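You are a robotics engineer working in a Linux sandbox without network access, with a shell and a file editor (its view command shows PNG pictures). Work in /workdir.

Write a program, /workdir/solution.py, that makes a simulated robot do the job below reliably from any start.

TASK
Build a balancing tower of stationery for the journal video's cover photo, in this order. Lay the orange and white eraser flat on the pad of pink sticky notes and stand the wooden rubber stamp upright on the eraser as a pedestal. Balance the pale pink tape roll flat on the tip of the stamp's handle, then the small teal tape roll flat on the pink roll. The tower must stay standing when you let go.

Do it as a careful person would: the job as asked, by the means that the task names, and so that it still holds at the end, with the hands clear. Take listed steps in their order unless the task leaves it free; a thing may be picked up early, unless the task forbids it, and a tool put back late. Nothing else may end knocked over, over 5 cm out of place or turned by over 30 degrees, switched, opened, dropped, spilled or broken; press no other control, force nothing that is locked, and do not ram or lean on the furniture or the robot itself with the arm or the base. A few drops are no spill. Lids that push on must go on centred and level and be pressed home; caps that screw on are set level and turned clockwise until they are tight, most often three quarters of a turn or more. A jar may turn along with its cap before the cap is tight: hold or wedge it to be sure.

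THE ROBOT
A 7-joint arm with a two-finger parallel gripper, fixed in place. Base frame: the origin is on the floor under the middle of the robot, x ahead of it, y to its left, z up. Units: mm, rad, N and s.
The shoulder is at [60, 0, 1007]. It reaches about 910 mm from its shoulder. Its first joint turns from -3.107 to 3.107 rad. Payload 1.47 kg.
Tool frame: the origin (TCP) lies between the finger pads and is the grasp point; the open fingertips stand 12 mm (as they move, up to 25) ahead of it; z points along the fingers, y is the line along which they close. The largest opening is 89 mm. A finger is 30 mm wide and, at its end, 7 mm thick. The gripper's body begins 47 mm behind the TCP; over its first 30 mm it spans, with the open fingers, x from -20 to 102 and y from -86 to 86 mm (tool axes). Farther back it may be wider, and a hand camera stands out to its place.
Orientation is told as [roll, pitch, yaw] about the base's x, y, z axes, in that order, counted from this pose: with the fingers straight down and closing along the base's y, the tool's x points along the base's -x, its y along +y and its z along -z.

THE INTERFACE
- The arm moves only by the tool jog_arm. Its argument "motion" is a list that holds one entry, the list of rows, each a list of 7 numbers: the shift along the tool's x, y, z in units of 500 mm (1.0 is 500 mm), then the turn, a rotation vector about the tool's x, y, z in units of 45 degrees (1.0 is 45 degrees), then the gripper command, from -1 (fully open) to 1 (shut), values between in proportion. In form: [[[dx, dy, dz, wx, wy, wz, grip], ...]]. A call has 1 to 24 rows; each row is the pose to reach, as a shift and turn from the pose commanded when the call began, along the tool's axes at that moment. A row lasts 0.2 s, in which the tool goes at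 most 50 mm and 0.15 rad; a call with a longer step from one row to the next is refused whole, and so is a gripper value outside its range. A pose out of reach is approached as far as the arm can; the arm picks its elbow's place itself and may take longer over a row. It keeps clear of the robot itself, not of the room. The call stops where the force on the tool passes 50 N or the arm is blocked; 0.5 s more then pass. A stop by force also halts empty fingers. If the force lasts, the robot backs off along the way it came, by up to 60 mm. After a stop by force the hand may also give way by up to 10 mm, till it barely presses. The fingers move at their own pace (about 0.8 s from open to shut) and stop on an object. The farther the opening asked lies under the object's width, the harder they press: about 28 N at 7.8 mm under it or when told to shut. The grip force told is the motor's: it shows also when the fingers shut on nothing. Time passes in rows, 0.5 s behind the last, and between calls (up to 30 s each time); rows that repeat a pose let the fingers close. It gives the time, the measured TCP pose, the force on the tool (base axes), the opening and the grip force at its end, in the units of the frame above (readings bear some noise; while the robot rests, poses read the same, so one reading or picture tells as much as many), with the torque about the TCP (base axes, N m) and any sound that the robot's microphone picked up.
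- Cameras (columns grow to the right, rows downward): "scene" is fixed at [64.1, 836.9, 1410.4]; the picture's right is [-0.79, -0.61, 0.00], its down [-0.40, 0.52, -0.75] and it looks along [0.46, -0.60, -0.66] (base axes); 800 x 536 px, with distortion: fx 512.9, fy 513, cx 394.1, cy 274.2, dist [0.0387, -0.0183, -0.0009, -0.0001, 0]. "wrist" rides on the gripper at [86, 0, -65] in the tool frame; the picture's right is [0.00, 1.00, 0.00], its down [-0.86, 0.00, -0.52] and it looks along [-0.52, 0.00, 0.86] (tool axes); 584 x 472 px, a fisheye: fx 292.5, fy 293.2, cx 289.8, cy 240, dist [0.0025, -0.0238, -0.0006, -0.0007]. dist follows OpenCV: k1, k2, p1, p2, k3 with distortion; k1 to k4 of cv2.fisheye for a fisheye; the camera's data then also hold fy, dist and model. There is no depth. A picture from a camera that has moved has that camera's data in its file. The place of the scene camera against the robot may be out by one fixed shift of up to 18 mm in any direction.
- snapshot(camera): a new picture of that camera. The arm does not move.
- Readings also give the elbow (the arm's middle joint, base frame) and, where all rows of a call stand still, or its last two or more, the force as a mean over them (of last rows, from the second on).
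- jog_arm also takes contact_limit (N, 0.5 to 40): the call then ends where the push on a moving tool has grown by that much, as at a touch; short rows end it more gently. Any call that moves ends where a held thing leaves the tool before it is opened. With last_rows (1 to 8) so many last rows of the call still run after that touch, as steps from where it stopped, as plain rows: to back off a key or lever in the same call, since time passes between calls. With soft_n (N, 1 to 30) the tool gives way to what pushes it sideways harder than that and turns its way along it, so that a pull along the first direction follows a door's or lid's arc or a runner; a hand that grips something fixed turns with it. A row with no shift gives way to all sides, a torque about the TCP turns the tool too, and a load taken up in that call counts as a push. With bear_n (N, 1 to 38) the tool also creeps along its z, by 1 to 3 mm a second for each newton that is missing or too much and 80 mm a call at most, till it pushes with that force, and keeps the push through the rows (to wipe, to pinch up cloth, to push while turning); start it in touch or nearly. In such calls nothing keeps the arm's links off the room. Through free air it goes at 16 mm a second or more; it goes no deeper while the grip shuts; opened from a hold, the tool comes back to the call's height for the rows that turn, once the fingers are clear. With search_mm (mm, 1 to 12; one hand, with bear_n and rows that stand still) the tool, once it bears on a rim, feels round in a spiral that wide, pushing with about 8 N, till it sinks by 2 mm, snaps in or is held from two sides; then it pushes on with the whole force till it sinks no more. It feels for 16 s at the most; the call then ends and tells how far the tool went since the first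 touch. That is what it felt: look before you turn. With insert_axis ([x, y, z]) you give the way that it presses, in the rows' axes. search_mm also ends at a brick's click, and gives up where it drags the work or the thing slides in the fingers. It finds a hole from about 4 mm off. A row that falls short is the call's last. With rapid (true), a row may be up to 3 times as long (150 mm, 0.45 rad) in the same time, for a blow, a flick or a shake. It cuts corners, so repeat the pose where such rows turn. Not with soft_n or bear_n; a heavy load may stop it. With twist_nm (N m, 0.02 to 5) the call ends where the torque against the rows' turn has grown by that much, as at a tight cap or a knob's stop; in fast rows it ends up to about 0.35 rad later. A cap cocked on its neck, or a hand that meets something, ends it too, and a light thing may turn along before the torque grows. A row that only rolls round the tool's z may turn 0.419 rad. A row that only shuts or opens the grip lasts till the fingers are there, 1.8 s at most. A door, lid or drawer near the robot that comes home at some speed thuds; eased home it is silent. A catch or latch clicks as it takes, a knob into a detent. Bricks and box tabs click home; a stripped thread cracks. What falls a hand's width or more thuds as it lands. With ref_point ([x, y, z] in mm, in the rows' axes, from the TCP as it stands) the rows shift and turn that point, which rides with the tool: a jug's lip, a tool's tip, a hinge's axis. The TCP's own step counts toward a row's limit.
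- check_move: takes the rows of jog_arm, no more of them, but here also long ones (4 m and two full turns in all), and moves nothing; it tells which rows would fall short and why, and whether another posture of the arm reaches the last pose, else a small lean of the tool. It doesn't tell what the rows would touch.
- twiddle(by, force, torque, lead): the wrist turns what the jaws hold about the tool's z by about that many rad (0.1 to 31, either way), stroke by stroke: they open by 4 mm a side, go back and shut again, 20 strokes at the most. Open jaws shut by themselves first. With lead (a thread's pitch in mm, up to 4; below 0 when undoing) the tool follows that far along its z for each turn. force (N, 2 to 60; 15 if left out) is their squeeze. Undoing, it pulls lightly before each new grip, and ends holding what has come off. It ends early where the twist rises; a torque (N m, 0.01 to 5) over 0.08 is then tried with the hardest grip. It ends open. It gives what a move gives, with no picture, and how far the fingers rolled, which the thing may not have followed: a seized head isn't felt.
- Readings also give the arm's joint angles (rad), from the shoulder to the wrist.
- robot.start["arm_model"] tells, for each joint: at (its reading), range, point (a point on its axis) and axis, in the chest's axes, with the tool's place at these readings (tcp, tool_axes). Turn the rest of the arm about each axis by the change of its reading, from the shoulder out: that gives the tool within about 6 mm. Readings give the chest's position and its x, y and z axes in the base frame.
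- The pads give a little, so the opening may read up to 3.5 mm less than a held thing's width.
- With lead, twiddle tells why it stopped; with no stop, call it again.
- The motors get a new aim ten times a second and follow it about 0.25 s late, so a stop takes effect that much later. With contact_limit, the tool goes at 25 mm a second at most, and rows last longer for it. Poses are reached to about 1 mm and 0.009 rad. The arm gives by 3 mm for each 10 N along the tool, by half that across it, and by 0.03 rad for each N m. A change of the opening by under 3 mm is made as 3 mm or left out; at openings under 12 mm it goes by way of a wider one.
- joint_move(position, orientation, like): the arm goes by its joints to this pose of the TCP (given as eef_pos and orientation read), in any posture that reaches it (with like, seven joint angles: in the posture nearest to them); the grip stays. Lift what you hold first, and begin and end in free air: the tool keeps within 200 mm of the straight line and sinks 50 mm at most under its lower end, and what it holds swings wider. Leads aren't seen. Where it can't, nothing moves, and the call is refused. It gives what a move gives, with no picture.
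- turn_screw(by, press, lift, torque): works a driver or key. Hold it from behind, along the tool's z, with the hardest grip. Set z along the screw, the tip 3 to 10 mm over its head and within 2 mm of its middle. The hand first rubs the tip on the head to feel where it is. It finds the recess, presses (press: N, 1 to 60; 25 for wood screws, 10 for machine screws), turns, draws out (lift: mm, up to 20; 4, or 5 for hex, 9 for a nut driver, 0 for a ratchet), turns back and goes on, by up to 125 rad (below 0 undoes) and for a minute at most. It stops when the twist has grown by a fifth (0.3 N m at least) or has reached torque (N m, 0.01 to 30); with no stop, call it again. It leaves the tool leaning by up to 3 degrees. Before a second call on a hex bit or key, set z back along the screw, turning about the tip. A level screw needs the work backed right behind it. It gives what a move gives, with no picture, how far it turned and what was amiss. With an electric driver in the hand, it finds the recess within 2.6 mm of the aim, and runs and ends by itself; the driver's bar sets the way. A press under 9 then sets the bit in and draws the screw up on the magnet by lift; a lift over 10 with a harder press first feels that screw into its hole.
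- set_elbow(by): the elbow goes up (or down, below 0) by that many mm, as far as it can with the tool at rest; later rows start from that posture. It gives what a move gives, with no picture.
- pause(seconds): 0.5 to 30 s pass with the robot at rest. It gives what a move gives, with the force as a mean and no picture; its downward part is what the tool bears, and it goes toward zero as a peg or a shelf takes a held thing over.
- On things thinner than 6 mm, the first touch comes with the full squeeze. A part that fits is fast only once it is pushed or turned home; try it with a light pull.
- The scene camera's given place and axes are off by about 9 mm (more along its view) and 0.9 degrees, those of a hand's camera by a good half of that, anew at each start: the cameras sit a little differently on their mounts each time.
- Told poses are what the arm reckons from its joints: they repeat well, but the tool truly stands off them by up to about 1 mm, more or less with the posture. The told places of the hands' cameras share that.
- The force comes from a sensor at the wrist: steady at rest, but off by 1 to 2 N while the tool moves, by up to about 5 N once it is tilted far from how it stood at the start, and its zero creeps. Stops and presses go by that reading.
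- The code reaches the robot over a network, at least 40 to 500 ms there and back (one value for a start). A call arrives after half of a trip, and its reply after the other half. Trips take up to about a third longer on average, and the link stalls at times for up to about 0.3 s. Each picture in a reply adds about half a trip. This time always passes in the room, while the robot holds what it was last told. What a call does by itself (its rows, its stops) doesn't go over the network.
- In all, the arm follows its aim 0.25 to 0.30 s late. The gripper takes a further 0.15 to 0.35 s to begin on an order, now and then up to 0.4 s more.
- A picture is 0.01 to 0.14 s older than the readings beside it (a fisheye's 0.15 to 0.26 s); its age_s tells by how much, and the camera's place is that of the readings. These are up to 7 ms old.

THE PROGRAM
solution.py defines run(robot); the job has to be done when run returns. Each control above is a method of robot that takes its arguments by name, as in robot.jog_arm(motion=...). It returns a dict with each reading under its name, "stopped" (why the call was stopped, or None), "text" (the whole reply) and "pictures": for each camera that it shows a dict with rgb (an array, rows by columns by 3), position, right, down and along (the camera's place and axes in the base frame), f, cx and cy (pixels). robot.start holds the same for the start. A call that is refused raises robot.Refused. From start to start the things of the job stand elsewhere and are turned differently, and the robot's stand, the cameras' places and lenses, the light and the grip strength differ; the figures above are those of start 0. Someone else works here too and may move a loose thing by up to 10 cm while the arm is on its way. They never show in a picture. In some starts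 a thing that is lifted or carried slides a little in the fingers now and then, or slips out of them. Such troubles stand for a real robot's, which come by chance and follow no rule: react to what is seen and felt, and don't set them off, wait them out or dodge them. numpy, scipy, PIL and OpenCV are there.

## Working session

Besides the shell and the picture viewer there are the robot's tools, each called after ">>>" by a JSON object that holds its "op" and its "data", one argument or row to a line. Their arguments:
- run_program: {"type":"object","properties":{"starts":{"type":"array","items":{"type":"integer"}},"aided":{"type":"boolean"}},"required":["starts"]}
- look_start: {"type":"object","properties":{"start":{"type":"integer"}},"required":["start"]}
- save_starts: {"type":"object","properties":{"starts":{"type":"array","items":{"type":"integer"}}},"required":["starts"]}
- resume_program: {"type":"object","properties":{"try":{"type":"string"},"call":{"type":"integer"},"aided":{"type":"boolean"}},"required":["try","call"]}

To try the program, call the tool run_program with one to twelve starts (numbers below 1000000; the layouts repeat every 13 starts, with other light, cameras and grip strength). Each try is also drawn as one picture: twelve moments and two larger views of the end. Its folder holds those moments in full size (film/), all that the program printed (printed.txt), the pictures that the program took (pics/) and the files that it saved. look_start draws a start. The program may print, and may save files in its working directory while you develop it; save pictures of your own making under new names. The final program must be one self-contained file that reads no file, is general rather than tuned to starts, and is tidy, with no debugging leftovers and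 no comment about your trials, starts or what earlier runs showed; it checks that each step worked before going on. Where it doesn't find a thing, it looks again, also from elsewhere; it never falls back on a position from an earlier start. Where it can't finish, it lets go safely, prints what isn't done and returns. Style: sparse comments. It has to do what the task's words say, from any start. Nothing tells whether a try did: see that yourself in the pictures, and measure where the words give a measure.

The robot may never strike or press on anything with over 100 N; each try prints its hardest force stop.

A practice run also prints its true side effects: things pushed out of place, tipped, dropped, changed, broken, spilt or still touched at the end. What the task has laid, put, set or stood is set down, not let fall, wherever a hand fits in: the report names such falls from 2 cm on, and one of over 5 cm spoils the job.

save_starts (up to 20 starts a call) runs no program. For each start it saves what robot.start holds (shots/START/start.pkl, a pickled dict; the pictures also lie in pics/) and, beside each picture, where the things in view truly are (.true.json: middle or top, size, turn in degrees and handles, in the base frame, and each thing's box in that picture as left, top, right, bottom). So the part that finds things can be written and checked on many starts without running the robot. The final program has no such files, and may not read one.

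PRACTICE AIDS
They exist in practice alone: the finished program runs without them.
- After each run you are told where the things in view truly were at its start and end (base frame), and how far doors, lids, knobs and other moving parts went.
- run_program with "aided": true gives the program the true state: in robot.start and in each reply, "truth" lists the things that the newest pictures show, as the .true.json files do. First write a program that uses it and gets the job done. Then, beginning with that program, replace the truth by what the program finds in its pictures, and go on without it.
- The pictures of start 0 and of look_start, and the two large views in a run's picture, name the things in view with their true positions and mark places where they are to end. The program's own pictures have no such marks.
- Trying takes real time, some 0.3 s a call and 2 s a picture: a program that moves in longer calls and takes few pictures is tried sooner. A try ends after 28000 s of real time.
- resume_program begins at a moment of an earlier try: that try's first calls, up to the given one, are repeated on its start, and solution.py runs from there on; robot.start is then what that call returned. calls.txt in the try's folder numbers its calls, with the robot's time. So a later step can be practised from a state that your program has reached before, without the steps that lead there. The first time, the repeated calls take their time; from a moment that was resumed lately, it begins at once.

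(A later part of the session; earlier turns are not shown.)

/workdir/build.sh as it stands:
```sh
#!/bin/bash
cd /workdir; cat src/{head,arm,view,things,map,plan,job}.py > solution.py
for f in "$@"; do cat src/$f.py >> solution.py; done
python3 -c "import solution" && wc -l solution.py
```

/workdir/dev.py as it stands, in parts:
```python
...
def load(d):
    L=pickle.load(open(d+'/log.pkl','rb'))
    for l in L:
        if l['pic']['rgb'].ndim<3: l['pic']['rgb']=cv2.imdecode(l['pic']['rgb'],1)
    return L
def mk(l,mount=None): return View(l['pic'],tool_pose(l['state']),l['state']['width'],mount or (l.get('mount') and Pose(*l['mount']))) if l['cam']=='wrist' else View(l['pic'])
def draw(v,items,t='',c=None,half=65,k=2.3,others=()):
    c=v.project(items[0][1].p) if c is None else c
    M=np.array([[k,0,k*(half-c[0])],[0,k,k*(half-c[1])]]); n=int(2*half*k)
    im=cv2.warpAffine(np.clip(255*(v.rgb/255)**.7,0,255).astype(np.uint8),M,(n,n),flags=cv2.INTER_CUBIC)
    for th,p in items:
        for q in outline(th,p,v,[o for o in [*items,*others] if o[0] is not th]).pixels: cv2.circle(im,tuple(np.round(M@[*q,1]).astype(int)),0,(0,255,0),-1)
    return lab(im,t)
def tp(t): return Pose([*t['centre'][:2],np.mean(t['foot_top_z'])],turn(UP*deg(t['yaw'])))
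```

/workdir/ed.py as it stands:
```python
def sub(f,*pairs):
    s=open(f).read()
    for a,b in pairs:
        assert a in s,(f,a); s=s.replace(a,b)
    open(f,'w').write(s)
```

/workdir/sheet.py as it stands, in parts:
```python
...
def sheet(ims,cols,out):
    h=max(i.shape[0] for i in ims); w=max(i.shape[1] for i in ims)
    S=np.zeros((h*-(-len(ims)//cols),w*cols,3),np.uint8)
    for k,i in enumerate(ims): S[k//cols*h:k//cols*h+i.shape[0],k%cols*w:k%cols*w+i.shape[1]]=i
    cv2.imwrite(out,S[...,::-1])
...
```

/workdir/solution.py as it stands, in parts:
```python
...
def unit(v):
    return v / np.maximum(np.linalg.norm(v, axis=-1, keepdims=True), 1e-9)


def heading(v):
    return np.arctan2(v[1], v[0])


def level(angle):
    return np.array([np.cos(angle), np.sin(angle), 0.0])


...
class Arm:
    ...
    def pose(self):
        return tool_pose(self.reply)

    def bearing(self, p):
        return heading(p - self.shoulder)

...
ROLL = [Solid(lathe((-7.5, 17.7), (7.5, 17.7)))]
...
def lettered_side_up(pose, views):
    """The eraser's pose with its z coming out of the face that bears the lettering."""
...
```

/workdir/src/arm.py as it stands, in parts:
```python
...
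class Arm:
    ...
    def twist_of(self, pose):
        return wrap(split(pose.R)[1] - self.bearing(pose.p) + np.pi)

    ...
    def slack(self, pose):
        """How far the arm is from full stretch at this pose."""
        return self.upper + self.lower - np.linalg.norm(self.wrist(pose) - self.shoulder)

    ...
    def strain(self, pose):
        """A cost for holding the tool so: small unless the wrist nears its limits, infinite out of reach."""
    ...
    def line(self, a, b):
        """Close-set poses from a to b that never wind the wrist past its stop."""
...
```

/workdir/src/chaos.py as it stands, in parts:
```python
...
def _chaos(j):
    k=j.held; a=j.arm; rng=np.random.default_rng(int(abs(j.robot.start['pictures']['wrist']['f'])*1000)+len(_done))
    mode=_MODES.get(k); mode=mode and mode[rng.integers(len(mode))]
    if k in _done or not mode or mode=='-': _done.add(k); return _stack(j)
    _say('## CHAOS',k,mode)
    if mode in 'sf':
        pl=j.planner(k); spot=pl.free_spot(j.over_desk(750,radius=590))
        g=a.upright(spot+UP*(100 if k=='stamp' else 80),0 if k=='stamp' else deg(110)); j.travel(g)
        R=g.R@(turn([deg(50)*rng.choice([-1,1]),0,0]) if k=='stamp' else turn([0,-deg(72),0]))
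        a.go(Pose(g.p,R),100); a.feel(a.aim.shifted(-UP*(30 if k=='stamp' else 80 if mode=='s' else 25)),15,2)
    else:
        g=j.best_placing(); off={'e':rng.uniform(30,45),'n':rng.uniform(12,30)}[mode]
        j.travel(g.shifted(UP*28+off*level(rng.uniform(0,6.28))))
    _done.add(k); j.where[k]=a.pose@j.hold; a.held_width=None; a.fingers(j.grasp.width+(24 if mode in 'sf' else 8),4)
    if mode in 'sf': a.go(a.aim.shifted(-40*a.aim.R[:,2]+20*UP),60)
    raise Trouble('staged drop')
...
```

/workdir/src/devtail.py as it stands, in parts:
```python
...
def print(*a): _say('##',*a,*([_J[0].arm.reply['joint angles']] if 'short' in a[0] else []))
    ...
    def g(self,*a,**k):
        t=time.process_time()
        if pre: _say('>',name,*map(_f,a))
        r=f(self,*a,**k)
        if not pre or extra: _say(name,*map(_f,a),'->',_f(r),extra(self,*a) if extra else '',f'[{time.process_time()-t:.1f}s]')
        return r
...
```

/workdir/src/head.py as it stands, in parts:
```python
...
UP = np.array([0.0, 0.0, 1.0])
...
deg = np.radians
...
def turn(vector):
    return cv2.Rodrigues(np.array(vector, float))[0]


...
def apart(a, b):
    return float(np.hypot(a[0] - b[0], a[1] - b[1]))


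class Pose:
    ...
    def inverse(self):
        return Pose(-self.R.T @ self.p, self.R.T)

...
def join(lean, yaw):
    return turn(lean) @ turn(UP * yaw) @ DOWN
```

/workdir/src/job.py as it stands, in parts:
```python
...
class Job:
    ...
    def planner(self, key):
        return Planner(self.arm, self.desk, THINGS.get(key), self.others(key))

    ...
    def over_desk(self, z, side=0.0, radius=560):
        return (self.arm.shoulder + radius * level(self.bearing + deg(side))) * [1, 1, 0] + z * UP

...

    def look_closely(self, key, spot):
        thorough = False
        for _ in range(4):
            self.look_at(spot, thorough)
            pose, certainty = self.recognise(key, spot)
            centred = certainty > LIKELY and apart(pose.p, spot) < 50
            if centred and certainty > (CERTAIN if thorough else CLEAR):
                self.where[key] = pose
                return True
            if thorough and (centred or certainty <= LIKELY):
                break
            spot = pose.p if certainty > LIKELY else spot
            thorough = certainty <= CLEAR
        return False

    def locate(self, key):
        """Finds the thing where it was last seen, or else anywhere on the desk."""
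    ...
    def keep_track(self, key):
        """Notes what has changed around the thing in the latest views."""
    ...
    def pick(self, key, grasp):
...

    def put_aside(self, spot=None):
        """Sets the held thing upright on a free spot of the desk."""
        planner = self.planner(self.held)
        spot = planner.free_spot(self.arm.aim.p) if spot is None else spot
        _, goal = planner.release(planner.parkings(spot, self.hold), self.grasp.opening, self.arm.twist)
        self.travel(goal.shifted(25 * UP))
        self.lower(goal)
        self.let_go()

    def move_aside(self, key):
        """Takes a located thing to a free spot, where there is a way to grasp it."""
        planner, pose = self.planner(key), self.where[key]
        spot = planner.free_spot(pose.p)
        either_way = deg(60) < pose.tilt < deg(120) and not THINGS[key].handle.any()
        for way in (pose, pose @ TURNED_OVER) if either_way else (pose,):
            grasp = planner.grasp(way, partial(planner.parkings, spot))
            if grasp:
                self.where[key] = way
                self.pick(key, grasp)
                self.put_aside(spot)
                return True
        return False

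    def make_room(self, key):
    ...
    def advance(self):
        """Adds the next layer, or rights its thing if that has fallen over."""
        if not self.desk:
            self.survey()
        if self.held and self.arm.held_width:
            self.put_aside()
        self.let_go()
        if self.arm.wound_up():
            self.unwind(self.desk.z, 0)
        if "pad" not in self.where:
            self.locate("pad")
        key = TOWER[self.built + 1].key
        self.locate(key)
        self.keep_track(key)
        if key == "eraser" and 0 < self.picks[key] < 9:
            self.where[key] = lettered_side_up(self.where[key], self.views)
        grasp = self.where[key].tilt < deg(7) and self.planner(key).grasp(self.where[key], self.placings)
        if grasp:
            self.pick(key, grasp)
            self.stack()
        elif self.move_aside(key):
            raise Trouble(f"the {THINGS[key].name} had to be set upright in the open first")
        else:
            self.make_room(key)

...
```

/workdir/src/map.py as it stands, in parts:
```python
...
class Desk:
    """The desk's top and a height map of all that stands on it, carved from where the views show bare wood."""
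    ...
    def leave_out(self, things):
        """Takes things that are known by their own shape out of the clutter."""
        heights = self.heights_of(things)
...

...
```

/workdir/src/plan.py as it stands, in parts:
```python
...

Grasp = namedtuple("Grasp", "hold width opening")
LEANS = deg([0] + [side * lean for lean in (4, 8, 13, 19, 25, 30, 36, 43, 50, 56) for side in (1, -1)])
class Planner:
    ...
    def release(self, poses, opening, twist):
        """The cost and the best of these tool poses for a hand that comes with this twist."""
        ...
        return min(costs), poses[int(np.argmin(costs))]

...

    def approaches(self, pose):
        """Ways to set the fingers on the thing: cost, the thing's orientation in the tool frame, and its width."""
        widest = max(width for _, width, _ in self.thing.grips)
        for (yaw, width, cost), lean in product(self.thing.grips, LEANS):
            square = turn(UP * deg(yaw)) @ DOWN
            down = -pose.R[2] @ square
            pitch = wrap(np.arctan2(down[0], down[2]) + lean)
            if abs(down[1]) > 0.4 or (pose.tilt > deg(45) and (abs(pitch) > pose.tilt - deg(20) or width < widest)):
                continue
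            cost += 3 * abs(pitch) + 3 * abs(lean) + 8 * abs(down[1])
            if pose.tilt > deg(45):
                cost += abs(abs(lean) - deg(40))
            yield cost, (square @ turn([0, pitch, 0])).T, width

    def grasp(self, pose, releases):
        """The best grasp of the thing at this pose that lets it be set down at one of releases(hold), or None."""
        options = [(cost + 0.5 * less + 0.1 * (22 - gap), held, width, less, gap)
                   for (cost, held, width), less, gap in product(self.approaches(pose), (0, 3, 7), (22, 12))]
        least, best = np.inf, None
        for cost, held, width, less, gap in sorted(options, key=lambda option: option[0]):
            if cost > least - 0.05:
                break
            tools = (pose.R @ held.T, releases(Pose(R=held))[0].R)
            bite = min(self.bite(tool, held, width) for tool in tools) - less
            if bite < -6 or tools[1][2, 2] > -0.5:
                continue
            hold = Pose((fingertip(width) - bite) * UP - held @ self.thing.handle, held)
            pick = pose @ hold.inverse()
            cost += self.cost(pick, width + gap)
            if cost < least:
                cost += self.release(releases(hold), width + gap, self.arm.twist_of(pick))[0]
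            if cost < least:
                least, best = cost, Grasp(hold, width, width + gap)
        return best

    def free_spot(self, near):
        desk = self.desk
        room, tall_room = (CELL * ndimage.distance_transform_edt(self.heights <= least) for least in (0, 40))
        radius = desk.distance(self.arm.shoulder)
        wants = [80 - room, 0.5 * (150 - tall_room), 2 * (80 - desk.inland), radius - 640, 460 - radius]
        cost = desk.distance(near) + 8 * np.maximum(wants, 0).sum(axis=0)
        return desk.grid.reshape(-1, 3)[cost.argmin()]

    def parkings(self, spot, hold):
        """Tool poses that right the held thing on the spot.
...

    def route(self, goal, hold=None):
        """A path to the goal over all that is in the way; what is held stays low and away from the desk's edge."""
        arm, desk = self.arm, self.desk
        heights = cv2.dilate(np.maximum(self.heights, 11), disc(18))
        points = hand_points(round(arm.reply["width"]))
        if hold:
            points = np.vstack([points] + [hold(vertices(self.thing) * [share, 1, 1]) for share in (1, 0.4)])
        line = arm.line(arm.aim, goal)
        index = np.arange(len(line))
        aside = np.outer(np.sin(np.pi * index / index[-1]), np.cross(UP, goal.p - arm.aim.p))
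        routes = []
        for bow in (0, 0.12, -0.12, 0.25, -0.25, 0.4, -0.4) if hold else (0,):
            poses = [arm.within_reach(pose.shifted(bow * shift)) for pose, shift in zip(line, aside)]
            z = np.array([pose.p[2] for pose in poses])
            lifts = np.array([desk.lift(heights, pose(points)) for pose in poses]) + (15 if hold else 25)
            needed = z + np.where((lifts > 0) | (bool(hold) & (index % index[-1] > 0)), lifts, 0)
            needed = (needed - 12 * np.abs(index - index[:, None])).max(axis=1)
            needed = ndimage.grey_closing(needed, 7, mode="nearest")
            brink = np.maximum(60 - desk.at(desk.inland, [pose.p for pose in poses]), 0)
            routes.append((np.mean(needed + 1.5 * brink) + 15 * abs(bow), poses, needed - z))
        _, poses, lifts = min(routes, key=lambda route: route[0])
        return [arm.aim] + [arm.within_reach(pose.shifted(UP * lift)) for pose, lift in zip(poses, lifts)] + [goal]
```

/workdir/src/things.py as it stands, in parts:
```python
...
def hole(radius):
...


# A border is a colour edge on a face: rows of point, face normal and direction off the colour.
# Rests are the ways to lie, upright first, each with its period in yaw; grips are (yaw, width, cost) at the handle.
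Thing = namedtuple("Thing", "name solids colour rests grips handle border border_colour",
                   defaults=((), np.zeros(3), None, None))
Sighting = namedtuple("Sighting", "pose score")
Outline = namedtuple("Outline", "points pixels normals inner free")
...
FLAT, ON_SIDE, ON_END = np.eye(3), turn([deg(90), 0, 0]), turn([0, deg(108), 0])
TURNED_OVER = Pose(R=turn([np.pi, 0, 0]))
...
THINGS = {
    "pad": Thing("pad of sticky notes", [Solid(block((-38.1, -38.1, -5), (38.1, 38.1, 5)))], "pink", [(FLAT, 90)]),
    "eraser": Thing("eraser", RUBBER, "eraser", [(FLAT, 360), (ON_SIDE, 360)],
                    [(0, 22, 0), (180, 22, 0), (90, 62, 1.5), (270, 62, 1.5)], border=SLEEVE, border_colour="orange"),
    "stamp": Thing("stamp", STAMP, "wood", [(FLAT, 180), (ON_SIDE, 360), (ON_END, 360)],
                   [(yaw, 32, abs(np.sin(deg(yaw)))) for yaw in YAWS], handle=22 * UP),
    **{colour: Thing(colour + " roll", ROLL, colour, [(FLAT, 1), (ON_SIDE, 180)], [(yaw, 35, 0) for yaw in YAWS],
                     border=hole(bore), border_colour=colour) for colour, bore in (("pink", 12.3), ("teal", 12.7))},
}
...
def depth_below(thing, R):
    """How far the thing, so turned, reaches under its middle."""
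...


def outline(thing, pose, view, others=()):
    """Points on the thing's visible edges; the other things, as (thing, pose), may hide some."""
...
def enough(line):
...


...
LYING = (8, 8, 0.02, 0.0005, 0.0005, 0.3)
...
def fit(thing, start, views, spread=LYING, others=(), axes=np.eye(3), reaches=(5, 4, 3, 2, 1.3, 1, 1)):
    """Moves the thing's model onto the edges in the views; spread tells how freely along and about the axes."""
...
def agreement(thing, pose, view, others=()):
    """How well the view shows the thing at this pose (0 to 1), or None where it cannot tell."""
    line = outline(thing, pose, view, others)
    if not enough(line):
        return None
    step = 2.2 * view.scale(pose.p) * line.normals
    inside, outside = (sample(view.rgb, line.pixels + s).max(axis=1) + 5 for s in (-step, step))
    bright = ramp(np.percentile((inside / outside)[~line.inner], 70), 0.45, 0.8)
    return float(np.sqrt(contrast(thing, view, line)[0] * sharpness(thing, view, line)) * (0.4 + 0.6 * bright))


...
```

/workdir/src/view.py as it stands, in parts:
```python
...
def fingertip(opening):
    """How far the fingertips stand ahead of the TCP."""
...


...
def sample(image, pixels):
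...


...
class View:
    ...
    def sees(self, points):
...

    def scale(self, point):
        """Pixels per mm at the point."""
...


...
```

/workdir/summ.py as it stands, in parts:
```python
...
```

>>> {"op": "run_program", "data": {
  "starts": [39,40,41],
  "aided": true
}}

```text
start 39: the program ran to its end; ended at 437 s after 235 calls; force stops 0; side effects: none; picture: runs/012_start39/film.png
truly, at the start (base frame, mm): eraser middle [660.0, 369.0, 756.0], turned -94.0 degrees; sticky notes middle [544.0, 489.0, 755.0], turned 131.0 degrees; rubber stamp middle [749.0, 237.0, 789.0], turned -150.0 degrees; washi tape roll middle [742.0, 38.0, 757.0], turned 79.0 degrees; washi tape roll middle [364.0, 650.0, 757.0], turned 79.0 degrees
truly, at the end (base frame, mm): eraser middle [543.0, 490.0, 766.0], turned 41.0 degrees; sticky notes middle [544.0, 489.0, 755.0], turned 131.0 degrees; rubber stamp middle [543.0, 491.0, 811.0], turned -139.0 degrees; washi tape roll middle [543.0, 491.0, 850.0], turned 134.0 degrees; washi tape roll middle [542.0, 491.0, 865.0], turned 60.0 degrees; magenta gel pen cap middle [675.0, 680.0, 885.0], turned 112.0 degrees; black fineliner cap middle [699.0, 671.0, 879.0], turned 109.0 degrees; washi tape roll middle [445.0, 573.0, 757.0], turned -45.0 degrees; purple pen cap middle [681.0, 523.0, 755.0], turned 77.0 degrees; pink highlighter cap middle [665.0, 714.0, 866.0], turned 122.0 degrees; blue fineliner cap middle [724.0, 680.0, 879.0], turned 127.0 degrees; purple-ink brush pen middle [591.0, 651.0, 761.0], turned 44.0 degrees; magenta gel pen middle [681.0, 687.0, 827.0], turned 112.0 degrees; black fineliner middle [700.0, 680.0, 824.0], turned 109.0 degrees; grey fineliner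 cap middle [676.0, 744.0, 879.0], turned -145.0 degrees; pencil middle [749.0, 467.0, 754.0], turned 33.0 degrees
truly, parts that move: october page turns from 0 (shut) to 178 (open) degrees: -0 at the start, -0 to -0 on the way, -0 at the end; thermal printer design dial turns from -45 (shut) to 45 (open) degrees: -0 at the start, -0 to -0 on the way, -0 at the end; print key slides from 0 (shut) to 2 (open) mm: -0 at the start, -0 to -0 on the way, -0 at the end; thermal printer power switch slides from 0 (shut) to 10 (open) mm: 0 at the start, 0 to 0 on the way, 0 at the end; blank page turns from 0 (shut) to 178 (open) degrees: -0 at the start, -0 to -0 on the way, -0 at the end; tracker page fold turns from 0 (shut) to 60 (open) degrees: 0 at the start, 0 to 0 on the way, 0 at the end; tracker page turns from 0 (shut) to 124 (open) degrees: -0.3 at the start, -0.3 to -0.3 on the way, -0.3 at the end; tracker page fold turns from 0 (shut) to 60 (open) degrees: -0.6 at the start, -0.6 to -0.6 on the way, -0.6 at the end

start 40: the program ran to its end; ended at 481 s after 263 calls; force stops 0; side effects: none; picture: runs/012_start40/film.png
truly, at the start (base frame, mm): eraser middle [602.0, 240.0, 756.0], turned -77.0 degrees; sticky notes middle [403.0, 398.0, 755.0], turned -65.0 degrees; rubber stamp middle [649.0, 94.0, 789.0], turned -61.0 degrees; washi tape roll middle [759.0, 135.0, 757.0], turned -177.0 degrees; washi tape roll middle [318.0, 477.0, 757.0], turned -128.0 degrees
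truly, at the end (base frame, mm): eraser middle [401.0, 398.0, 766.0], turned 115.0 degrees; sticky notes middle [400.0, 398.0, 755.0], turned -65.0 degrees; rubber stamp middle [400.0, 397.0, 811.0], turned -64.0 degrees; washi tape roll middle [400.0, 397.0, 850.0], turned -153.0 degrees; washi tape roll middle [400.0, 397.0, 865.0], turned -140.0 degrees; washi tape roll middle [532.0, 487.0, 757.0], turned -45.0 degrees; purple pen cap middle [681.0, 523.0, 755.0], turned 77.0 degrees; purple-ink brush pen middle [591.0, 651.0, 761.0], turned 44.0 degrees; magenta gel pen cap middle [675.0, 680.0, 885.0], turned 112.0 degrees; striped planet sticker middle [418.0, 742.0, 766.0], turned -45.0 degrees; black fineliner cap middle [699.0, 671.0, 879.0], turned 109.0 degrees; pencil middle [749.0, 467.0, 754.0], turned 33.0 degrees; pink highlighter cap middle [665.0, 714.0, 866.0], turned 122.0 degrees; coral sunburst sticker middle [399.0, 760.0, 766.0], turned -45.0 degrees; slim teal star sticker middle [422.0, 765.0, 766.0], turned -45.0 degrees; october page middle [548.0, 732.0, 757.0], turned to -0.0 degrees (shut 0.0, open 178.0)
truly, parts that move: thermal printer design dial turns from -45 (shut) to 45 (open) degrees: -0 at the start, -0 to -0 on the way, -0 at the end; thermal printer power switch slides from 0 (shut) to 10 (open) mm: 0 at the start, 0 to 0 on the way, 0 at the end; print key slides from 0 (shut) to 2 (open) mm: -0 at the start, -0 to -0 on the way, -0 at the end; october page turns from 0 (shut) to 178 (open) degrees: -0 at the start, -0 to -0 on the way, -0 at the end; blank page turns from 0 (shut) to 178 (open) degrees: -0 at the start, -0 to -0 on the way, -0 at the end; tracker page turns from 0 (shut) to 124 (open) degrees: -0.3 at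 the start, -0.3 to -0.3 on the way, -0.3 at the end; tracker page fold turns from 0 (shut) to 60 (open) degrees: 0 at the start, 0 to 0 on the way, 0 at the end; thermal printer lid turns from 0 (shut) to 105 (open) degrees: -0 at the start, -0 to -0 on the way, -0 at the end

start 41: the program ran to its end; ended at 335 s after 161 calls; force stops 0; side effects: eraser tipped; eraser was dropped, not set down; picture: runs/012_start41/film.png
truly, at the start (base frame, mm): eraser middle [611.0, 287.0, 756.0], turned -78.0 degrees; sticky notes middle [441.0, 506.0, 755.0], turned 61.0 degrees; rubber stamp middle [476.0, 339.0, 789.0], turned -54.0 degrees; washi tape roll middle [544.0, 241.0, 757.0], turned -56.0 degrees; washi tape roll middle [263.0, 451.0, 757.0], turned 163.0 degrees
truly, at the end (base frame, mm): eraser middle [627.0, 313.0, 756.0], turned 87.0 degrees; sticky notes middle [441.0, 506.0, 755.0], turned 61.0 degrees; rubber stamp middle [476.0, 339.0, 789.0], turned -54.0 degrees; washi tape roll middle [594.0, 141.0, 757.0], turned -57.0 degrees; washi tape roll middle [263.0, 451.0, 757.0], turned 163.0 degrees; pencil middle [679.0, 467.0, 754.0], turned 33.0 degrees; thermal printer design dial middle [835.0, 408.0, 807.0], turned to -0.0 degrees (shut -45.0, open 45.0); print key middle [853.0, 387.0, 802.0], slid to -0.0 (shut 0.0, open 2.0); thermal printer power switch middle [865.0, 372.0, 805.0], slid to 0.0 (shut 0.0, open 10.0); purple pen cap middle [610.0, 523.0, 755.0], turned 77.0 degrees; thermal printer middle [864.0, 398.0, 778.0], turned -45.0 degrees; thermal printer lid middle [904.0, 438.0, 805.0], turned to -0.0 degrees (shut 0.0, open 105.0); paper roll middle [902.0, 436.0, 779.0], turned -45.0 degrees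; black fineliner cap middle [629.0, 671.0, 879.0], turned 109.0 degrees; magenta gel pen cap middle [604.0, 680.0, 885.0], turned 112.0 degrees; blue fineliner cap middle [653.0, 680.0, 879.0], turned 127.0 degrees
truly, parts that move: thermal printer design dial turns from -45 (shut) to 45 (open) degrees: -0 at the start, -0 to -0 on the way, -0 at the end; print key slides from 0 (shut) to 2 (open) mm: -0 at the start, -0 to -0 on the way, -0 at the end; thermal printer power switch slides from 0 (shut) to 10 (open) mm: 0 at the start, 0 to 0 on the way, 0 at the end; thermal printer lid turns from 0 (shut) to 105 (open) degrees: -0 at the start, -0 to -0 on the way, -0 at the end; october page turns from 0 (shut) to 178 (open) degrees: -0 at the start, -0 to -0 on the way, -0 at the end; blank page turns from 0 (shut) to 178 (open) degrees: -0 at the start, -0 to -0 on the way, -0 at the end
```

```bash
cd /workdir && python3 summ.py 012
```

```text
== runs/012_start39  434.1 ## The tower stands.
 56.3 unmoved eraser v12 -> False d[ 0.6 0.4 -0. ] n81 sh0.14 ag0.00 <eraser e[ 23.7 -48. -0.8] t0> 
 56.3 ## Beginning the step anew: the eraser is no longer where it was.
 85.0 ## CHAOS eraser f
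 113.1 recognise eraser [423.7 428.9 852.8] -> [437.7 421.5 755.2] y85 t0.0 s0.95 <eraser e[-0.3 0.5 -0.8] t180> 
 113.1 > move_aside eraser
 150.9 recognise eraser [436.2 421.7 762.2] -> [431.7 424.7 760.2] y60 t90.0 s0.97 <eraser e[ 0.7 0.7 -0.8] t90> 
 150.9 > move_aside eraser
 282.0 recognise pink [445.6 573. 756.6] -> [444.8 573.2 756.6] y1 t0.0 s0.62 <washi e[-0.2 0.2 -0.9] t0> 
 297.3 recognise pink [444.8 573.2 756.6] -> [445.2 573.5 756.6] y6 t0.0 s0.55 <washi e[ 0.2 0.5 -0.9] t0> 
 297.3 > sweep 749.1253152353617 560 1.3
 297.3 > unwind 749.1253152353617 160
== runs/012_start40  478.4 ## The tower stands.
 65.5 ## CHAOS eraser f
 67.4 ## Beginning the step anew: the held thing slipped out of the fingers.
 91.0 ## CHAOS eraser f
 97.4 ## Beginning the step anew: the held thing slipped out of the fingers.
 109.0 recognise eraser [530.5 355.7 813. ] -> [522.7 362.4 761. ] y59 t90.0 s0.98 <eraser e[ 0.7 -0.6 -0. ] t90> 
 109.0 > move_aside eraser
 159.1 ## CHAOS eraser f
 186.3 recognise eraser [512.3 368.7 860.8] -> [520. 356.6 756. ] y-89 t0.0 s0.96 <eraser e[ 0. -1.4 -0. ] t180> 
 186.3 > move_aside eraser
 226.6 recognise eraser [529.1 355.3 762.4] -> [530.5 351.4 761. ] y15 t90.0 s0.95 <eraser e[ 0.5 -0.6 -0. ] t90> 
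 226.6 > move_aside eraser
 376.7 ## Beginning the step anew: the held thing slipped out of the fingers.
== runs/012_start41  331.1 ## Not done, as too many steps went wrong. Not on the tower: er
 74.8 ## CHAOS eraser f
 104.5 recognise eraser [608.9 317.7 853. ] -> [626.6 313.1 756.2] y87 t0.0 s0.95 <eraser e[-0.4 0.1 0.2] t180> 
 104.5 > move_aside eraser
 104.5 > make_room eraser
 112.5 > move_aside pink
 144.7 ## Beginning the step anew: the hand could not get at the eraser.
 151.9 recognise eraser [626.6 313.1 756.2] -> [626.5 312.9 756.2] y87 t0.0 s0.99 <eraser e[-0.5 -0.1 0.2] t180> 
 151.9 > move_aside eraser
 151.9 > make_room eraser
 151.9 ## Beginning the step anew: the hand could not get at the eraser.
 159.6 recognise eraser [626.5 312.9 756.2] -> [626.6 312.9 756.2] y87 t0.0 s0.99 <eraser e[-0.4 -0.1 0.2] t180> 
 159.6 > move_aside eraser
 159.6 > make_room eraser
 159.6 ## Beginning the step anew: the hand could not get at the eraser.
 167.4 recognise eraser [626.6 312.9 756.2] -> [626.7 313. 756.2] y87 t0.0 s0.99 <eraser e[-0.3 -0. 0.2] t180> 
 167.4 > move_aside eraser
 167.4 > make_room eraser
 167.4 ## Beginning the step anew: the hand could not get at the eraser.
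 175.3 recognise eraser [626.7 313. 756.2] -> [626.6 312.9 756.2] y87 t0.0 s0.99 <eraser e[-0.4 -0.1 0.2] t180> 
 175.3 > move_aside eraser
 175.3 > make_room eraser
```

```bash
cd /workdir; grep -n "survey\|recognise pink" runs/012_start39/trace.txt | cut -c1-220; cat > t.py <<'E'
from dev import *
L=load('runs/012_start39')
ims=[]
for i,l in enumerate(L):
    if l['cam']=='wrist' and 270<l['state']['clock']<360 and l['tag']=='look_at':
        v=mk(l); 
        c=[445,573,757] if l['state']['clock']<300 else [742,38,757]
        ims.append(draw(v,[(THINGS['pink'],Pose(c))],f"{i} {l['state']['clock']:.0f}",half=55,k=2.6))
print(len(ims)); sheet(ims[:8],4)
E
cat sheet.py; python3 t.py
```

```text
3:  31.2 survey -> None z749.1 pad[543.4 489.6] eraser[659.5 368.9] stamp[748.2 237.3] pink[445.3 574. ] teal[363.7 650.7] [15.5s]
27: 150.9 recognise pink [445.3 574.  756.6] -> [445.6 573.  756.6] y8 t0.0 s0.46 <washi  e[ 0.6 -0.  -0.9] t0>  [1.1s]
60: 282.0 recognise pink [445.6 573.  756.6] -> [444.8 573.2 756.6] y1 t0.0 s0.62 <washi  e[-0.2  0.2 -0.9] t0>  [1.4s]
61: 297.3 recognise pink [444.8 573.2 756.6] -> [445.2 573.5 756.6] y6 t0.0 s0.55 <washi  e[ 0.2  0.5 -0.9] t0>  [1.9s]
64: 343.7 recognise pink [733.6  55.4 756.6] -> [741.9  38.3 756.6] y1 t0.0 s0.91 <washi  e[-0.1  0.3 -0.9] t0>  [0.5s]
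import pickle,sys,cv2,numpy as np
def sheet(ims,cols,out):
    h=max(i.shape[0] for i in ims); w=max(i.shape[1] for i in ims)
    S=np.zeros((h*-(-len(ims)//cols),w*cols,3),np.uint8)
    for k,i in enumerate(ims): S[k//cols*h:k//cols*h+i.shape[0],k%cols*w:k%cols*w+i.shape[1]]=i
    cv2.imwrite(out,S[...,::-1])
def lab(i,t):
    i=np.ascontiguousarray(i).copy(); cv2.putText(i,t,(4,16),0,.5,(0,255,0),1); return i
if __name__=='__main__':
    L=pickle.load(open(sys.argv[1]+'/log.pkl','rb'))
    tags=sys.argv[2:]
    sheet([lab(l['pic']['rgb'],f"{k} {l['tag']}") for k,l in enumerate(L) if l['tag'] in tags or str(k) in tags],3,'v/s.png')
9Traceback (most recent call last):
  File "/workdir/t.py", line 9, in <module>
    print(len(ims)); sheet(ims[:8],4)
                     ~~~~~^^^^^^^^^^^
TypeError: sheet() missing 1 required positional argument: 'out'
```

View /workdir/v/s.png

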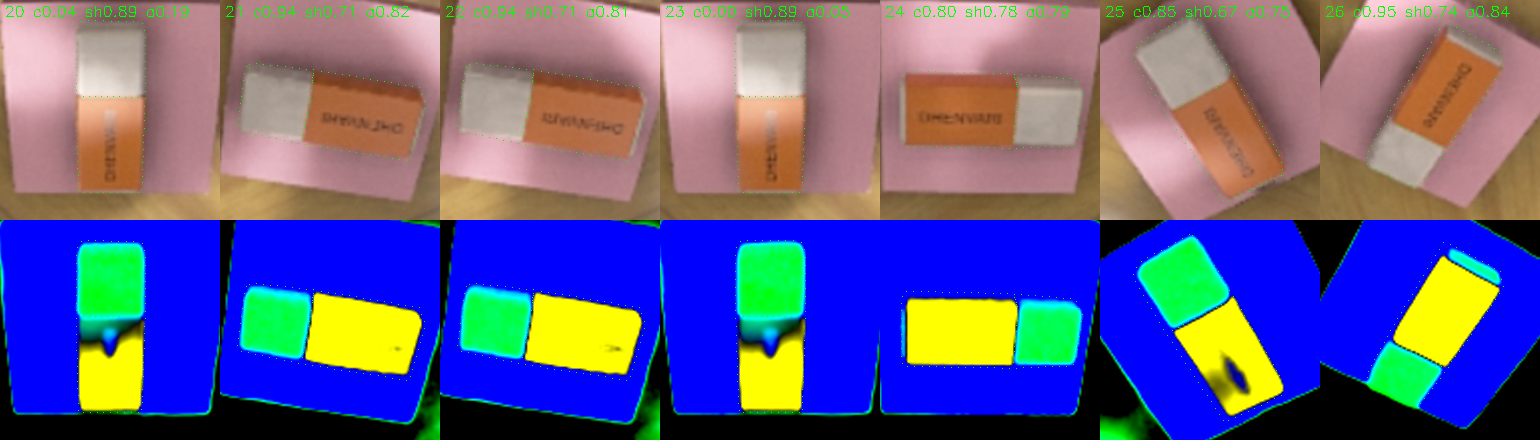

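```bash
cd /workdir && sed -i "s/def sheet(ims,cols,out):/def sheet(ims,cols,out='v\/s.png'):/" sheet.py && python3 t.py
```

```text
9
```

View /workdir/v/s.png

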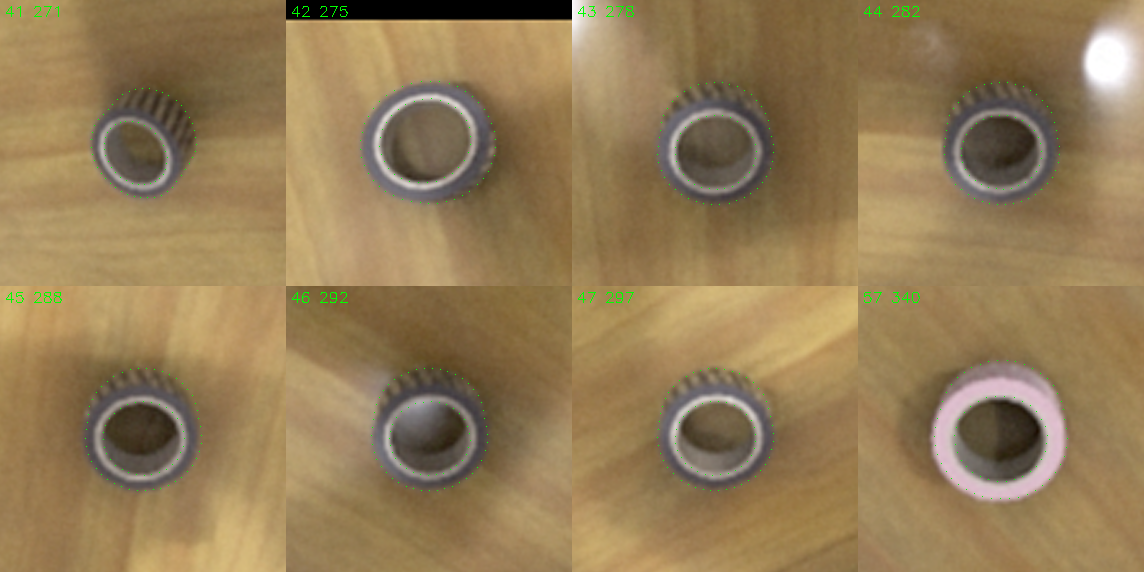

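```bash
cd /workdir && cat > t.py <<'E'
from dev import *
from multiprocessing import Pool
def work(d):
    L=load(d); out=[]
    m=[l['mount'] for l in L if l.get('mount')]
    if not m: return out
    m=Pose(*m[-1])
    for i,l in enumerate(L):
        if l['cam']!='wrist' or not l['truth']: continue
        v=None
        for t in l['truth']:
            if 'washi' not in t['name'] or t.get('tilt',0)>10: continue
            v=v or mk(l,m); p=tp(t)
            if not v.sees(p.p): continue
            kind=t.get('colour') or t.get('id') or str({k:t[k] for k in t if k not in('centre',)})
            oth=[(THINGS[k],Pose(*q)) for k,q in l['where'].items() if np.linalg.norm(q[0]-p.p)>8]
            th=THINGS['pink']; p=fit(th,p,[v],LYING,oth,reaches=(2,1.3,1)); line=outline(th,p,v,oth)
            if not enough(line): continue
            step=2.2*v.scale(p.p)*line.normals
            a,b=(sample(v.rgb,line.pixels+s)+5 for s in(-step,step))
            r=(a.max(1)/b.max(1))[~line.inner]
            out.append((d,i,l['tag'],t,v.scale(p.p),np.percentile(r,70),np.percentile(a.max(1)[~line.inner],70)/np.median(b.max(1)[~line.inner]),agreement(th,p,v,oth),agreement(THINGS['teal'],p,v,oth),{k:q[0] for k,q in l['where'].items()}))
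    return out
if __name__=='__main__':
    R=sum(Pool(4).map(work,[d for d in sorted(glob.glob('runs/*')) if os.path.exists(d+'/trace.txt')]),[])
    pickle.dump(R,open('rolls.pkl','wb')); print(len(R)); print(R[0][3])
E
nproc; time python3 t.py
```

```text
2
1843
{'name': 'washi tape roll', 'centre': [544.0, 241.0, 757.0], 'size': [35.0, 35.0, 15.0], 'yaw': -56.0, 'tilt': 0, 'foot_top_z': [750.0, 765.0]}
real	0m50.966s
user	1m6.984s
sys	0m13.030s
```

```bash
cd /workdir && cat > t1.py <<'E'
from dev import *
R=pickle.load(open('rolls.pkl','rb'))
import collections
G=collections.defaultdict(list)
for d,i,tag,t,sc,r70,r2,ap,at,wh in R:
    kind='navy' if t['yaw']==-45 and t['centre'][2]<760 else 'teal' if at>ap else 'pink'
    lvl='desk' if t['centre'][2]<775 else 'up'
    G[kind,lvl,'near' if sc>1.3 else 'mid' if sc>.8 else 'far'].append((r70,r2,ap if kind!='teal' else at,d,i))
for k in sorted(G):
    a=np.array([g[:3] for g in G[k]]); q=[0,2,10,50,90,98,100]
    print(k,len(a),'r70',np.percentile(a[:,0],q),'ag',np.percentile(a[:,2],q))
print(collections.Counter((t['size'][0],t['size'][2],t['yaw']==-45) for _,_,_,t,*_ in R))
print([(i,round(sc,2),round(r70,2),round(ap,2),t['centre'][:2]) for d,i,tag,t,sc,r70,r2,ap,at,wh in R if d.endswith('012_start39') and i<11])
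E
python3 t1.py | sed 's/np.float[0-9]*//g'
```

```text
('navy', 'desk', 'far') 82 r70 [0.48 0.56 0.58 0.68 0.81 0.88 0.89] ag [0.   0.   0.   0.12 0.3  0.35 0.37]
('navy', 'desk', 'mid') 336 r70 [0.52 0.55 0.57 0.63 0.72 0.8  0.92] ag [0.   0.   0.13 0.32 0.49 0.54 0.68]
('navy', 'desk', 'near') 167 r70 [0.52 0.57 0.6  0.66 0.77 0.88 0.93] ag [0.14 0.19 0.3  0.45 0.61 0.69 0.74]
('pink', 'desk', 'far') 194 r70 [0.91 1.01 1.11 1.28 1.59 1.8  1.86] ag [0.   0.   0.   0.46 0.87 0.95 0.98]
('pink', 'desk', 'mid') 207 r70 [1.   1.14 1.32 1.59 2.   2.12 2.19] ag [0.   0.54 0.83 0.96 0.99 1.   1.  ]
('pink', 'desk', 'near') 154 r70 [1.03 1.24 1.43 1.67 1.99 2.13 2.2 ] ag [0.   0.76 0.91 0.98 1.   1.   1.  ]
('pink', 'up', 'far') 1 r70 [1.79 1.79 1.79 1.79 1.79 1.79 1.79] ag [0.7 0.7 0.7 0.7 0.7 0.7 0.7]
('pink', 'up', 'mid') 8 r70 [1.32 1.33 1.35 1.56 1.9  1.95 1.96] ag [0.49 0.5  0.57 0.84 0.91 0.95 0.96]
('pink', 'up', 'near') 82 r70 [1.   1.08 1.25 1.52 3.09 4.39 5.39] ag [0.67 0.71 0.8  0.9  0.97 0.98 0.99]
('teal', 'desk', 'far') 168 r70 [0.61 0.65 0.78 1.12 1.48 1.65 1.68] ag [0.13 0.3  0.46 0.81 0.97 0.99 1.  ]
('teal', 'desk', 'mid') 246 r70 [0.68 0.83 0.92 1.46 1.7  2.01 2.78] ag [0.3  0.6  0.87 0.99 1.   1.   1.  ]
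('teal', 'desk', 'near') 135 r70 [0.84 0.87 1.12 1.45 1.76 2.2  2.41] ag [0.03 0.77 0.89 0.97 1.   1.   1.  ]
('teal', 'up', 'near') 63 r70 [0.73 0.75 0.81 1.08 1.5  3.12 3.69] ag [0.64 0.75 0.88 0.94 0.97 0.98 0.99]
Counter({(35.0, 15.0, False): 1258, (35.0, 15.0, True): 585})
[(1, (0.52), (1.18), 0.0, [364.0, 650.0]), (2, (0.5), (1.38), 0.48, [742.0, 38.0]), (2, (0.71), (1.25), 0.0, [364.0, 650.0]), (2, (0.79), (0.66), 0.32, [445.0, 573.0]), (3, (0.46), (1.28), 0.0, [742.0, 38.0]), (3, (0.91), (0.68), 0.46, [445.0, 573.0]), (4, (0.64), (0.88), 0.21, [445.0, 573.0]), (5, (0.77), (1.43), 0.0, [364.0, 650.0]), (5, (0.81), (0.65), 0.38, [445.0, 573.0]), (6, (0.5), (1.36), 0.0, [742.0, 38.0]), (6, (0.8), (1.4), 0.0, [364.0, 650.0]), (6, (0.93), (0.68), 0.47, [445.0, 573.0]), (7, (0.65), (1.14), 0.09, [364.0, 650.0]), (7, (0.78), (0.7), 0.37, [445.0, 573.0]), (8, (0.71), (0.72), 0.28, [445.0, 573.0]), (9, (0.8), (1.4), 0.11, [364.0, 650.0]), (9, (0.79), (0.65), 0.3, [445.0, 573.0]), (10, (0.54), (1.0), 0.0, [364.0, 650.0]), (10, (0.67), (0.75), 0.0, [445.0, 573.0])]
```

```bash
cd /workdir && python3 - <<'E'
from ed import sub
sub('src/things.py',
("""# Rests are the ways to lie, upright first, each with its period in yaw; grips are (yaw, width, cost) at the handle.
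Thing = namedtuple("Thing", "name solids colour rests grips handle border border_colour",
                   defaults=((), np.zeros(3), None, None))""",
"""# Rests are the ways to lie, upright first, each with its period in yaw; grips are (yaw, width, cost) at the handle.
# Lightness is the least brightness against the surroundings.
Thing = namedtuple("Thing", "name solids colour rests grips handle border border_colour lightness",
                   defaults=((), np.zeros(3), None, None, 0.8))"""),
("""                     border=hole(bore), border_colour=colour) for colour, bore in (("pink", 12.3), ("teal", 12.7))},""",
"""                     border=hole(bore), border_colour=colour, lightness=lightness)
       for colour, bore, lightness in (("pink", 12.3, 1.1), ("teal", 12.7, 0.8))},"""),
("70), 0.45, 0.8)","70), thing.lightness - 0.35, thing.lightness)"))
E
cat > t1.py <<'E'
from dev import *
R=pickle.load(open('rolls.pkl','rb'))
print('navy as teal',max(at for d,i,tag,t,sc,r70,r2,ap,at,wh in R if t['yaw']==-45 and t['centre'][2]<760))
L=load('runs/012_start41'); l=L[-1]; m=Pose(*l['mount'])
class Rb: start=pickle.load(open(sorted(glob.glob('shots/*/start.pkl'))[0],'rb'))
j=Job(Rb); j.mount=m; j.bearing=deg(45)
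V=[mk(x,m) for x in L[2:10]]
j.where={k:Pose(*q) for k,q in l['where'].items()}
j.desk=Desk(V,l['z'],j.over_desk(l['z'])); j.desk.leave_out([(THINGS[k],Pose(*q)) for k,q in L[10]['where'].items()])
pickle.dump((j.desk.__dict__,),open('desk41.pkl','wb'))
e=j.where['eraser']; print(e.p,np.degrees(e.tilt))
pl=j.planner('eraser'); spot=pl.free_spot(e.p); print('spot',spot,apart(spot,j.arm.shoulder))
for cost,held,width in pl.approaches(e):
    rel=partial(pl.parkings,spot)
    tools=(e.R@held.T,rel(Pose(R=held))[0].R)
    bite=[pl.bite(t,held,width) for t in tools]
    hold=Pose((fingertip(width)-min(bite))*UP,held); pick=e@hold.inverse()
    print(round(cost,1),np.array(bite),pick.R[:,2],'tw',round(np.degrees(j.arm.twist_of(pick))),'slack',round(j.arm.slack(pick)),'strain',round(j.arm.strain(pick),1),pl.cost(pick,74),pl.release(rel(hold),74,0)[0])
j.desk.clutter[:]=0; j.where={}
for r in (460,540,640,720):
    pl=j.planner('eraser'); p=j.over_desk(756,radius=r); spot=j.over_desk(750,radius=min(r,640))
    for nm,rest in (('over',TURNED_OVER.R),('side',ON_SIDE)):
        print(r,nm,''.join('#' if pl.grasp(Pose(p+(5*UP if nm=='side' else 0),turn(UP*(j.bearing+deg(y)))@rest),partial(pl.parkings,spot)) else '.' for y in range(0,360,15)))
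E
python3 t1.py
```

```text
navy as teal 0.00962249655276537
[626.55 313.14 756.22] 179.99924310907696
spot [623.58 303.48 750.12] 640.007398097608
11.2 [-3.57 -3.41] [ 0.42 -0.02 -0.91] tw -32 slack 166 strain 0.5 0.5153739132657184 inf
11.2 [-3.57 -3.41] [-0.42  0.02 -0.91] tw -31 slack -28 strain inf inf 0.592595351791185
11.1 [-5.08 -1.85] [ 0.5  -0.03 -0.87] tw -32 slack 180 strain 0.8 0.7672217520112414 inf
11.1 [-5.08 -1.85] [-0.5   0.03 -0.87] tw -31 slack -49 strain inf inf 0.5555275582989428
11.0 [-7.07 -0.18] [ 0.59 -0.03 -0.81] tw -33 slack 195 strain 0.7 3.2014093377428248 inf
11.0 [-7.07 -0.18] [-0.59  0.03 -0.81] tw -31 slack -75 strain inf inf 0.49089598976255344
11.0 [-9.75  1.59] [ 0.68 -0.04 -0.73] tw -33 slack 210 strain 0.5 inf 0.278694274757864
11.0 [-9.75  1.59] [-0.68  0.04 -0.73] tw -31 slack -105 strain inf inf 0.390242497933539
11.1 [-13.05   3.27] [ 0.77 -0.04 -0.64] tw -33 slack 221 strain 1.3 inf 0.2009142052426593
11.1 [-13.05   3.27] [-0.77  0.04 -0.64] tw -31 slack -134 strain inf inf 0.27833096748334113
11.2 [-16.69   3.23] [ 0.83 -0.04 -0.56] tw -33 slack 229 strain 2.0 inf 0.20060696967122582
11.2 [-16.69   3.23] [-0.83  0.04 -0.56] tw -31 slack -159 strain inf inf 0.2632523475521958
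11.2 [-3.57 -3.41] [-0.42  0.02 -0.91] tw 149 slack -28 strain inf inf inf
11.2 [-3.57 -3.41] [ 0.42 -0.02 -0.91] tw 148 slack 166 strain 0.9 inf 0.5925950213249804
11.1 [-5.08 -1.85] [-0.5   0.03 -0.87] tw 149 slack -49 strain inf inf inf
11.1 [-5.08 -1.85] [ 0.5  -0.03 -0.87] tw 148 slack 180 strain 1.1 inf 0.5555271816428125
11.0 [-7.07 -0.18] [-0.59  0.03 -0.81] tw 149 slack -75 strain inf inf inf
11.0 [-7.07 -0.18] [ 0.59 -0.03 -0.81] tw 147 slack 195 strain 0.9 inf 0.4908953368814438
11.0 [-9.75  1.59] [-0.68  0.04 -0.73] tw 149 slack -105 strain inf inf 0.2786942648163629
11.0 [-9.75  1.59] [ 0.68 -0.04 -0.73] tw 147 slack 210 strain 0.5 inf 0.3902418100976962
11.1 [-13.05   3.27] [-0.77  0.04 -0.64] tw 149 slack -134 strain inf inf 0.20091419616960587
11.1 [-13.05   3.27] [ 0.77 -0.04 -0.64] tw 147 slack 221 strain 0.5 inf 0.2783303720426514
11.2 [-16.69   3.23] [-0.83  0.04 -0.56] tw 149 slack -159 strain inf inf 0.20060697572483216
11.2 [-16.69   3.23] [ 0.83 -0.04 -0.56] tw 147 slack 229 strain 0.5 inf 0.26325267865168755
460 over ########################
460 side ##################.#####
540 over ########################
540 side ##################.#####
640 over ######.###########.#####
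640 side ###.......##############
720 over .#####.#####.#####.#####
720 side .............###########
```

```bash
cd /workdir && cat > t2.py <<'E'
from dev import *
class Rb: start=pickle.load(open(sorted(glob.glob('shots/*/start.pkl'))[0],'rb'))
j=Job(Rb); j.bearing=deg(45); j.desk=Desk.__new__(Desk); j.desk.__dict__=pickle.load(open('desk41.pkl','rb'))[0]
j.desk.clutter[:]=0
print([ (r,round(j.desk.at(j.desk.inland,j.over_desk(0,radius=r)))) for r in (400,450,500,550,600)])
for key in ('stamp','pink'):
  th=THINGS[key]
  for n,(rest,_) in enumerate(th.rests):
    for r in (460,560,660,740,800):
        pl=j.planner(key); p=j.over_desk(750+depth_below(th,rest),radius=r); spot=j.over_desk(750,radius=580); t=time.time()
        print(key,n,r,''.join('#' if pl.grasp(Pose(p,turn(UP*(j.bearing+deg(y)))@rest),partial(pl.parkings,spot)) else '.' for y in range(0,360,15 if n else 60)),round(time.time()-t))
E
python3 t2.py
```

```text
[(400, 6), (450, 55), (500, 104), (550, 154), (600, 203)]
stamp 0 460 ###### 0
stamp 0 560 ###### 0
stamp 0 660 ###### 0
stamp 0 740 ###### 0
stamp 0 800 ###### 2
stamp 1 460 ######################## 2
stamp 1 560 #####...################ 2
stamp 1 660 ##.........############# 2
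stamp 1 740 #...........############ 2
stamp 1 800 ..............#########. 2
stamp 2 460 .#########.....######### 2
stamp 2 560 .....######...######.... 2
stamp 2 660 ......######.######..... 2
stamp 2 740 ........####.####....... 2
stamp 2 800 .........###.###........ 2
pink 0 460 ###### 1
pink 0 560 ###### 1
pink 0 660 ###### 1
pink 0 740 ###### 1
pink 0 800 ###### 3
pink 1 460 ######################## 2
pink 1 560 ######################## 2
pink 1 660 ####.....############### 2
pink 1 740 #...........############ 2
pink 1 800 ..............#########. 2
```

```bash
cd /workdir && python3 - <<'E'
from ed import sub
sub('src/plan.py',
('"hold width opening")','"hold width opening releases")'),
("def approaches(self, pose):","def approaches(self, pose, righting):"),
("""        widest = max(width for _, width, _ in self.thing.grips)
""","""        widest = max(width for _, width, _ in self.thing.grips)
        fallen = righting and pose.tilt > deg(45)
"""),
("(pose.tilt > deg(45) and (abs(pitch)","(fallen and (abs(pitch)"),
("""            cost += 3 * abs(pitch) + 3 * abs(lean) + 8 * abs(down[1])
            if pose.tilt > deg(45):
                cost += abs(abs(lean) - deg(40))
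""","""            cost += 3 * righting * abs(pitch) + 3 * abs(lean) + 8 * abs(down[1]) + fallen * abs(abs(lean) - deg(40))
"""),
("def grasp(self, pose, releases):","def grasp(self, pose, releases, righting=True):"),
("""        options = [(cost + 0.5 * less + 0.1 * (22 - gap), held, width, less, gap)
                   for (cost, held, width), less, gap in product(self.approaches(pose), (0, 3, 7), (22, 12))]""",
"""        options = [(cost + 0.5 * less + 0.1 * (22 - gap), held, width, less, gap)
                   for (cost, held, width), less, gap in product(self.approaches(pose, righting), (0, 3, 7), (22, 12))]"""),
("Grasp(hold, width, width + gap)","Grasp(hold, width, width + gap, releases)"),
("radius - 640, 460 - radius","radius - 580, 460 - radius"),
("""    def route(self""",'''    def turnings(self, spot, R, hold):
        """Tool poses that lay the thing on the spot as it lay, but with its top toward the arm."""
        spin = self.arm.bearing(spot) - heading(R[:, 2])
        middle, back = spot + UP * depth_below(self.thing, R), hold.inverse()
        return [Pose(middle, turn(UP * (spin + deg(yaw))) @ R) @ back for yaw in (130, 150, 210, 230)]

    def route(self'''))
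sub('src/job.py',
('''    def put_aside(self, spot=None):
        """Sets the held thing upright on a free spot of the desk."""
        planner = self.planner(self.held)
        spot = planner.free_spot(self.arm.aim.p) if spot is None else spot
        _, goal = planner.release(planner.parkings(spot, self.hold), self.grasp.opening, self.arm.twist)
''','''    def put_aside(self):
        """Sets the held thing down on a free spot of the desk."""
        planner, releases = self.planner(self.held), self.grasp.releases
        if releases == self.placings:
            releases = partial(planner.parkings, planner.free_spot(self.arm.aim.p))
        _, goal = planner.release(releases(self.hold), self.grasp.opening, self.arm.twist)
'''),
('''        """Takes a located thing to a free spot, where there is a way to grasp it."""''',
'''        """Takes a located thing to a free spot: upright, or else turned so that it can be righted there."""'''),
('''        either_way = deg(60) < pose.tilt < deg(120) and not THINGS[key].handle.any()
        for way in (pose, pose @ TURNED_OVER) if either_way else (pose,):
            grasp = planner.grasp(way, partial(planner.parkings, spot))
            if grasp:
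                self.where[key] = way
                self.pick(key, grasp)
                self.put_aside(spot)
                return True
        return False
''','''        grasp = (planner.grasp(pose, partial(planner.parkings, spot))
                 or planner.grasp(pose, partial(planner.turnings, spot, pose.R), righting=False))
        if grasp:
            self.pick(key, grasp)
            self.put_aside()
        return bool(grasp)
'''),
('''        self.locate(key)
        self.keep_track(key)
        if key == "eraser" and 0 < self.picks[key] < 9:
            self.where[key] = lettered_side_up(self.where[key], self.views)
''','''        self.locate(key)
        self.keep_track(key)
'''),
('''                self.where[key] = pose
                return True
''','''                self.where[key] = self.right_way_up(key, pose)
                return True
'''),
('''    def look_closely(self''','''    def right_way_up(self, key, pose):
        """Tells top from bottom: by the eraser's lettering, or by the way a roll has toppled."""
        if key == "eraser" and 0 < self.picks[key] < 10:
            return lettered_side_up(pose, self.views)
        if THINGS[key].solids is ROLL and pose.tilt > deg(60) and key in self.where:
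            before = self.where[key]
            if pose.R[:, 2] @ (before.R[:, 2] + 0.5 * unit(pose.p - before.p)) < 0:
                return pose @ TURNED_OVER
        return pose

    def look_closely(self'''),
("had to be set upright in the open first","had to be moved into the open first"))
sub('src/chaos.py',("radius=590))","radius=590)); spot=spot+80*level(a.bearing(spot))"))
E
sed -i 's/pl.approaches(e)/pl.approaches(e,True)/' t1.py
./build.sh devtail chaos; echo "_MODES=dict(eraser='sf',stamp='s',pink='-',teal='-')" >> solution.py
```

```text
1481 solution.py
```

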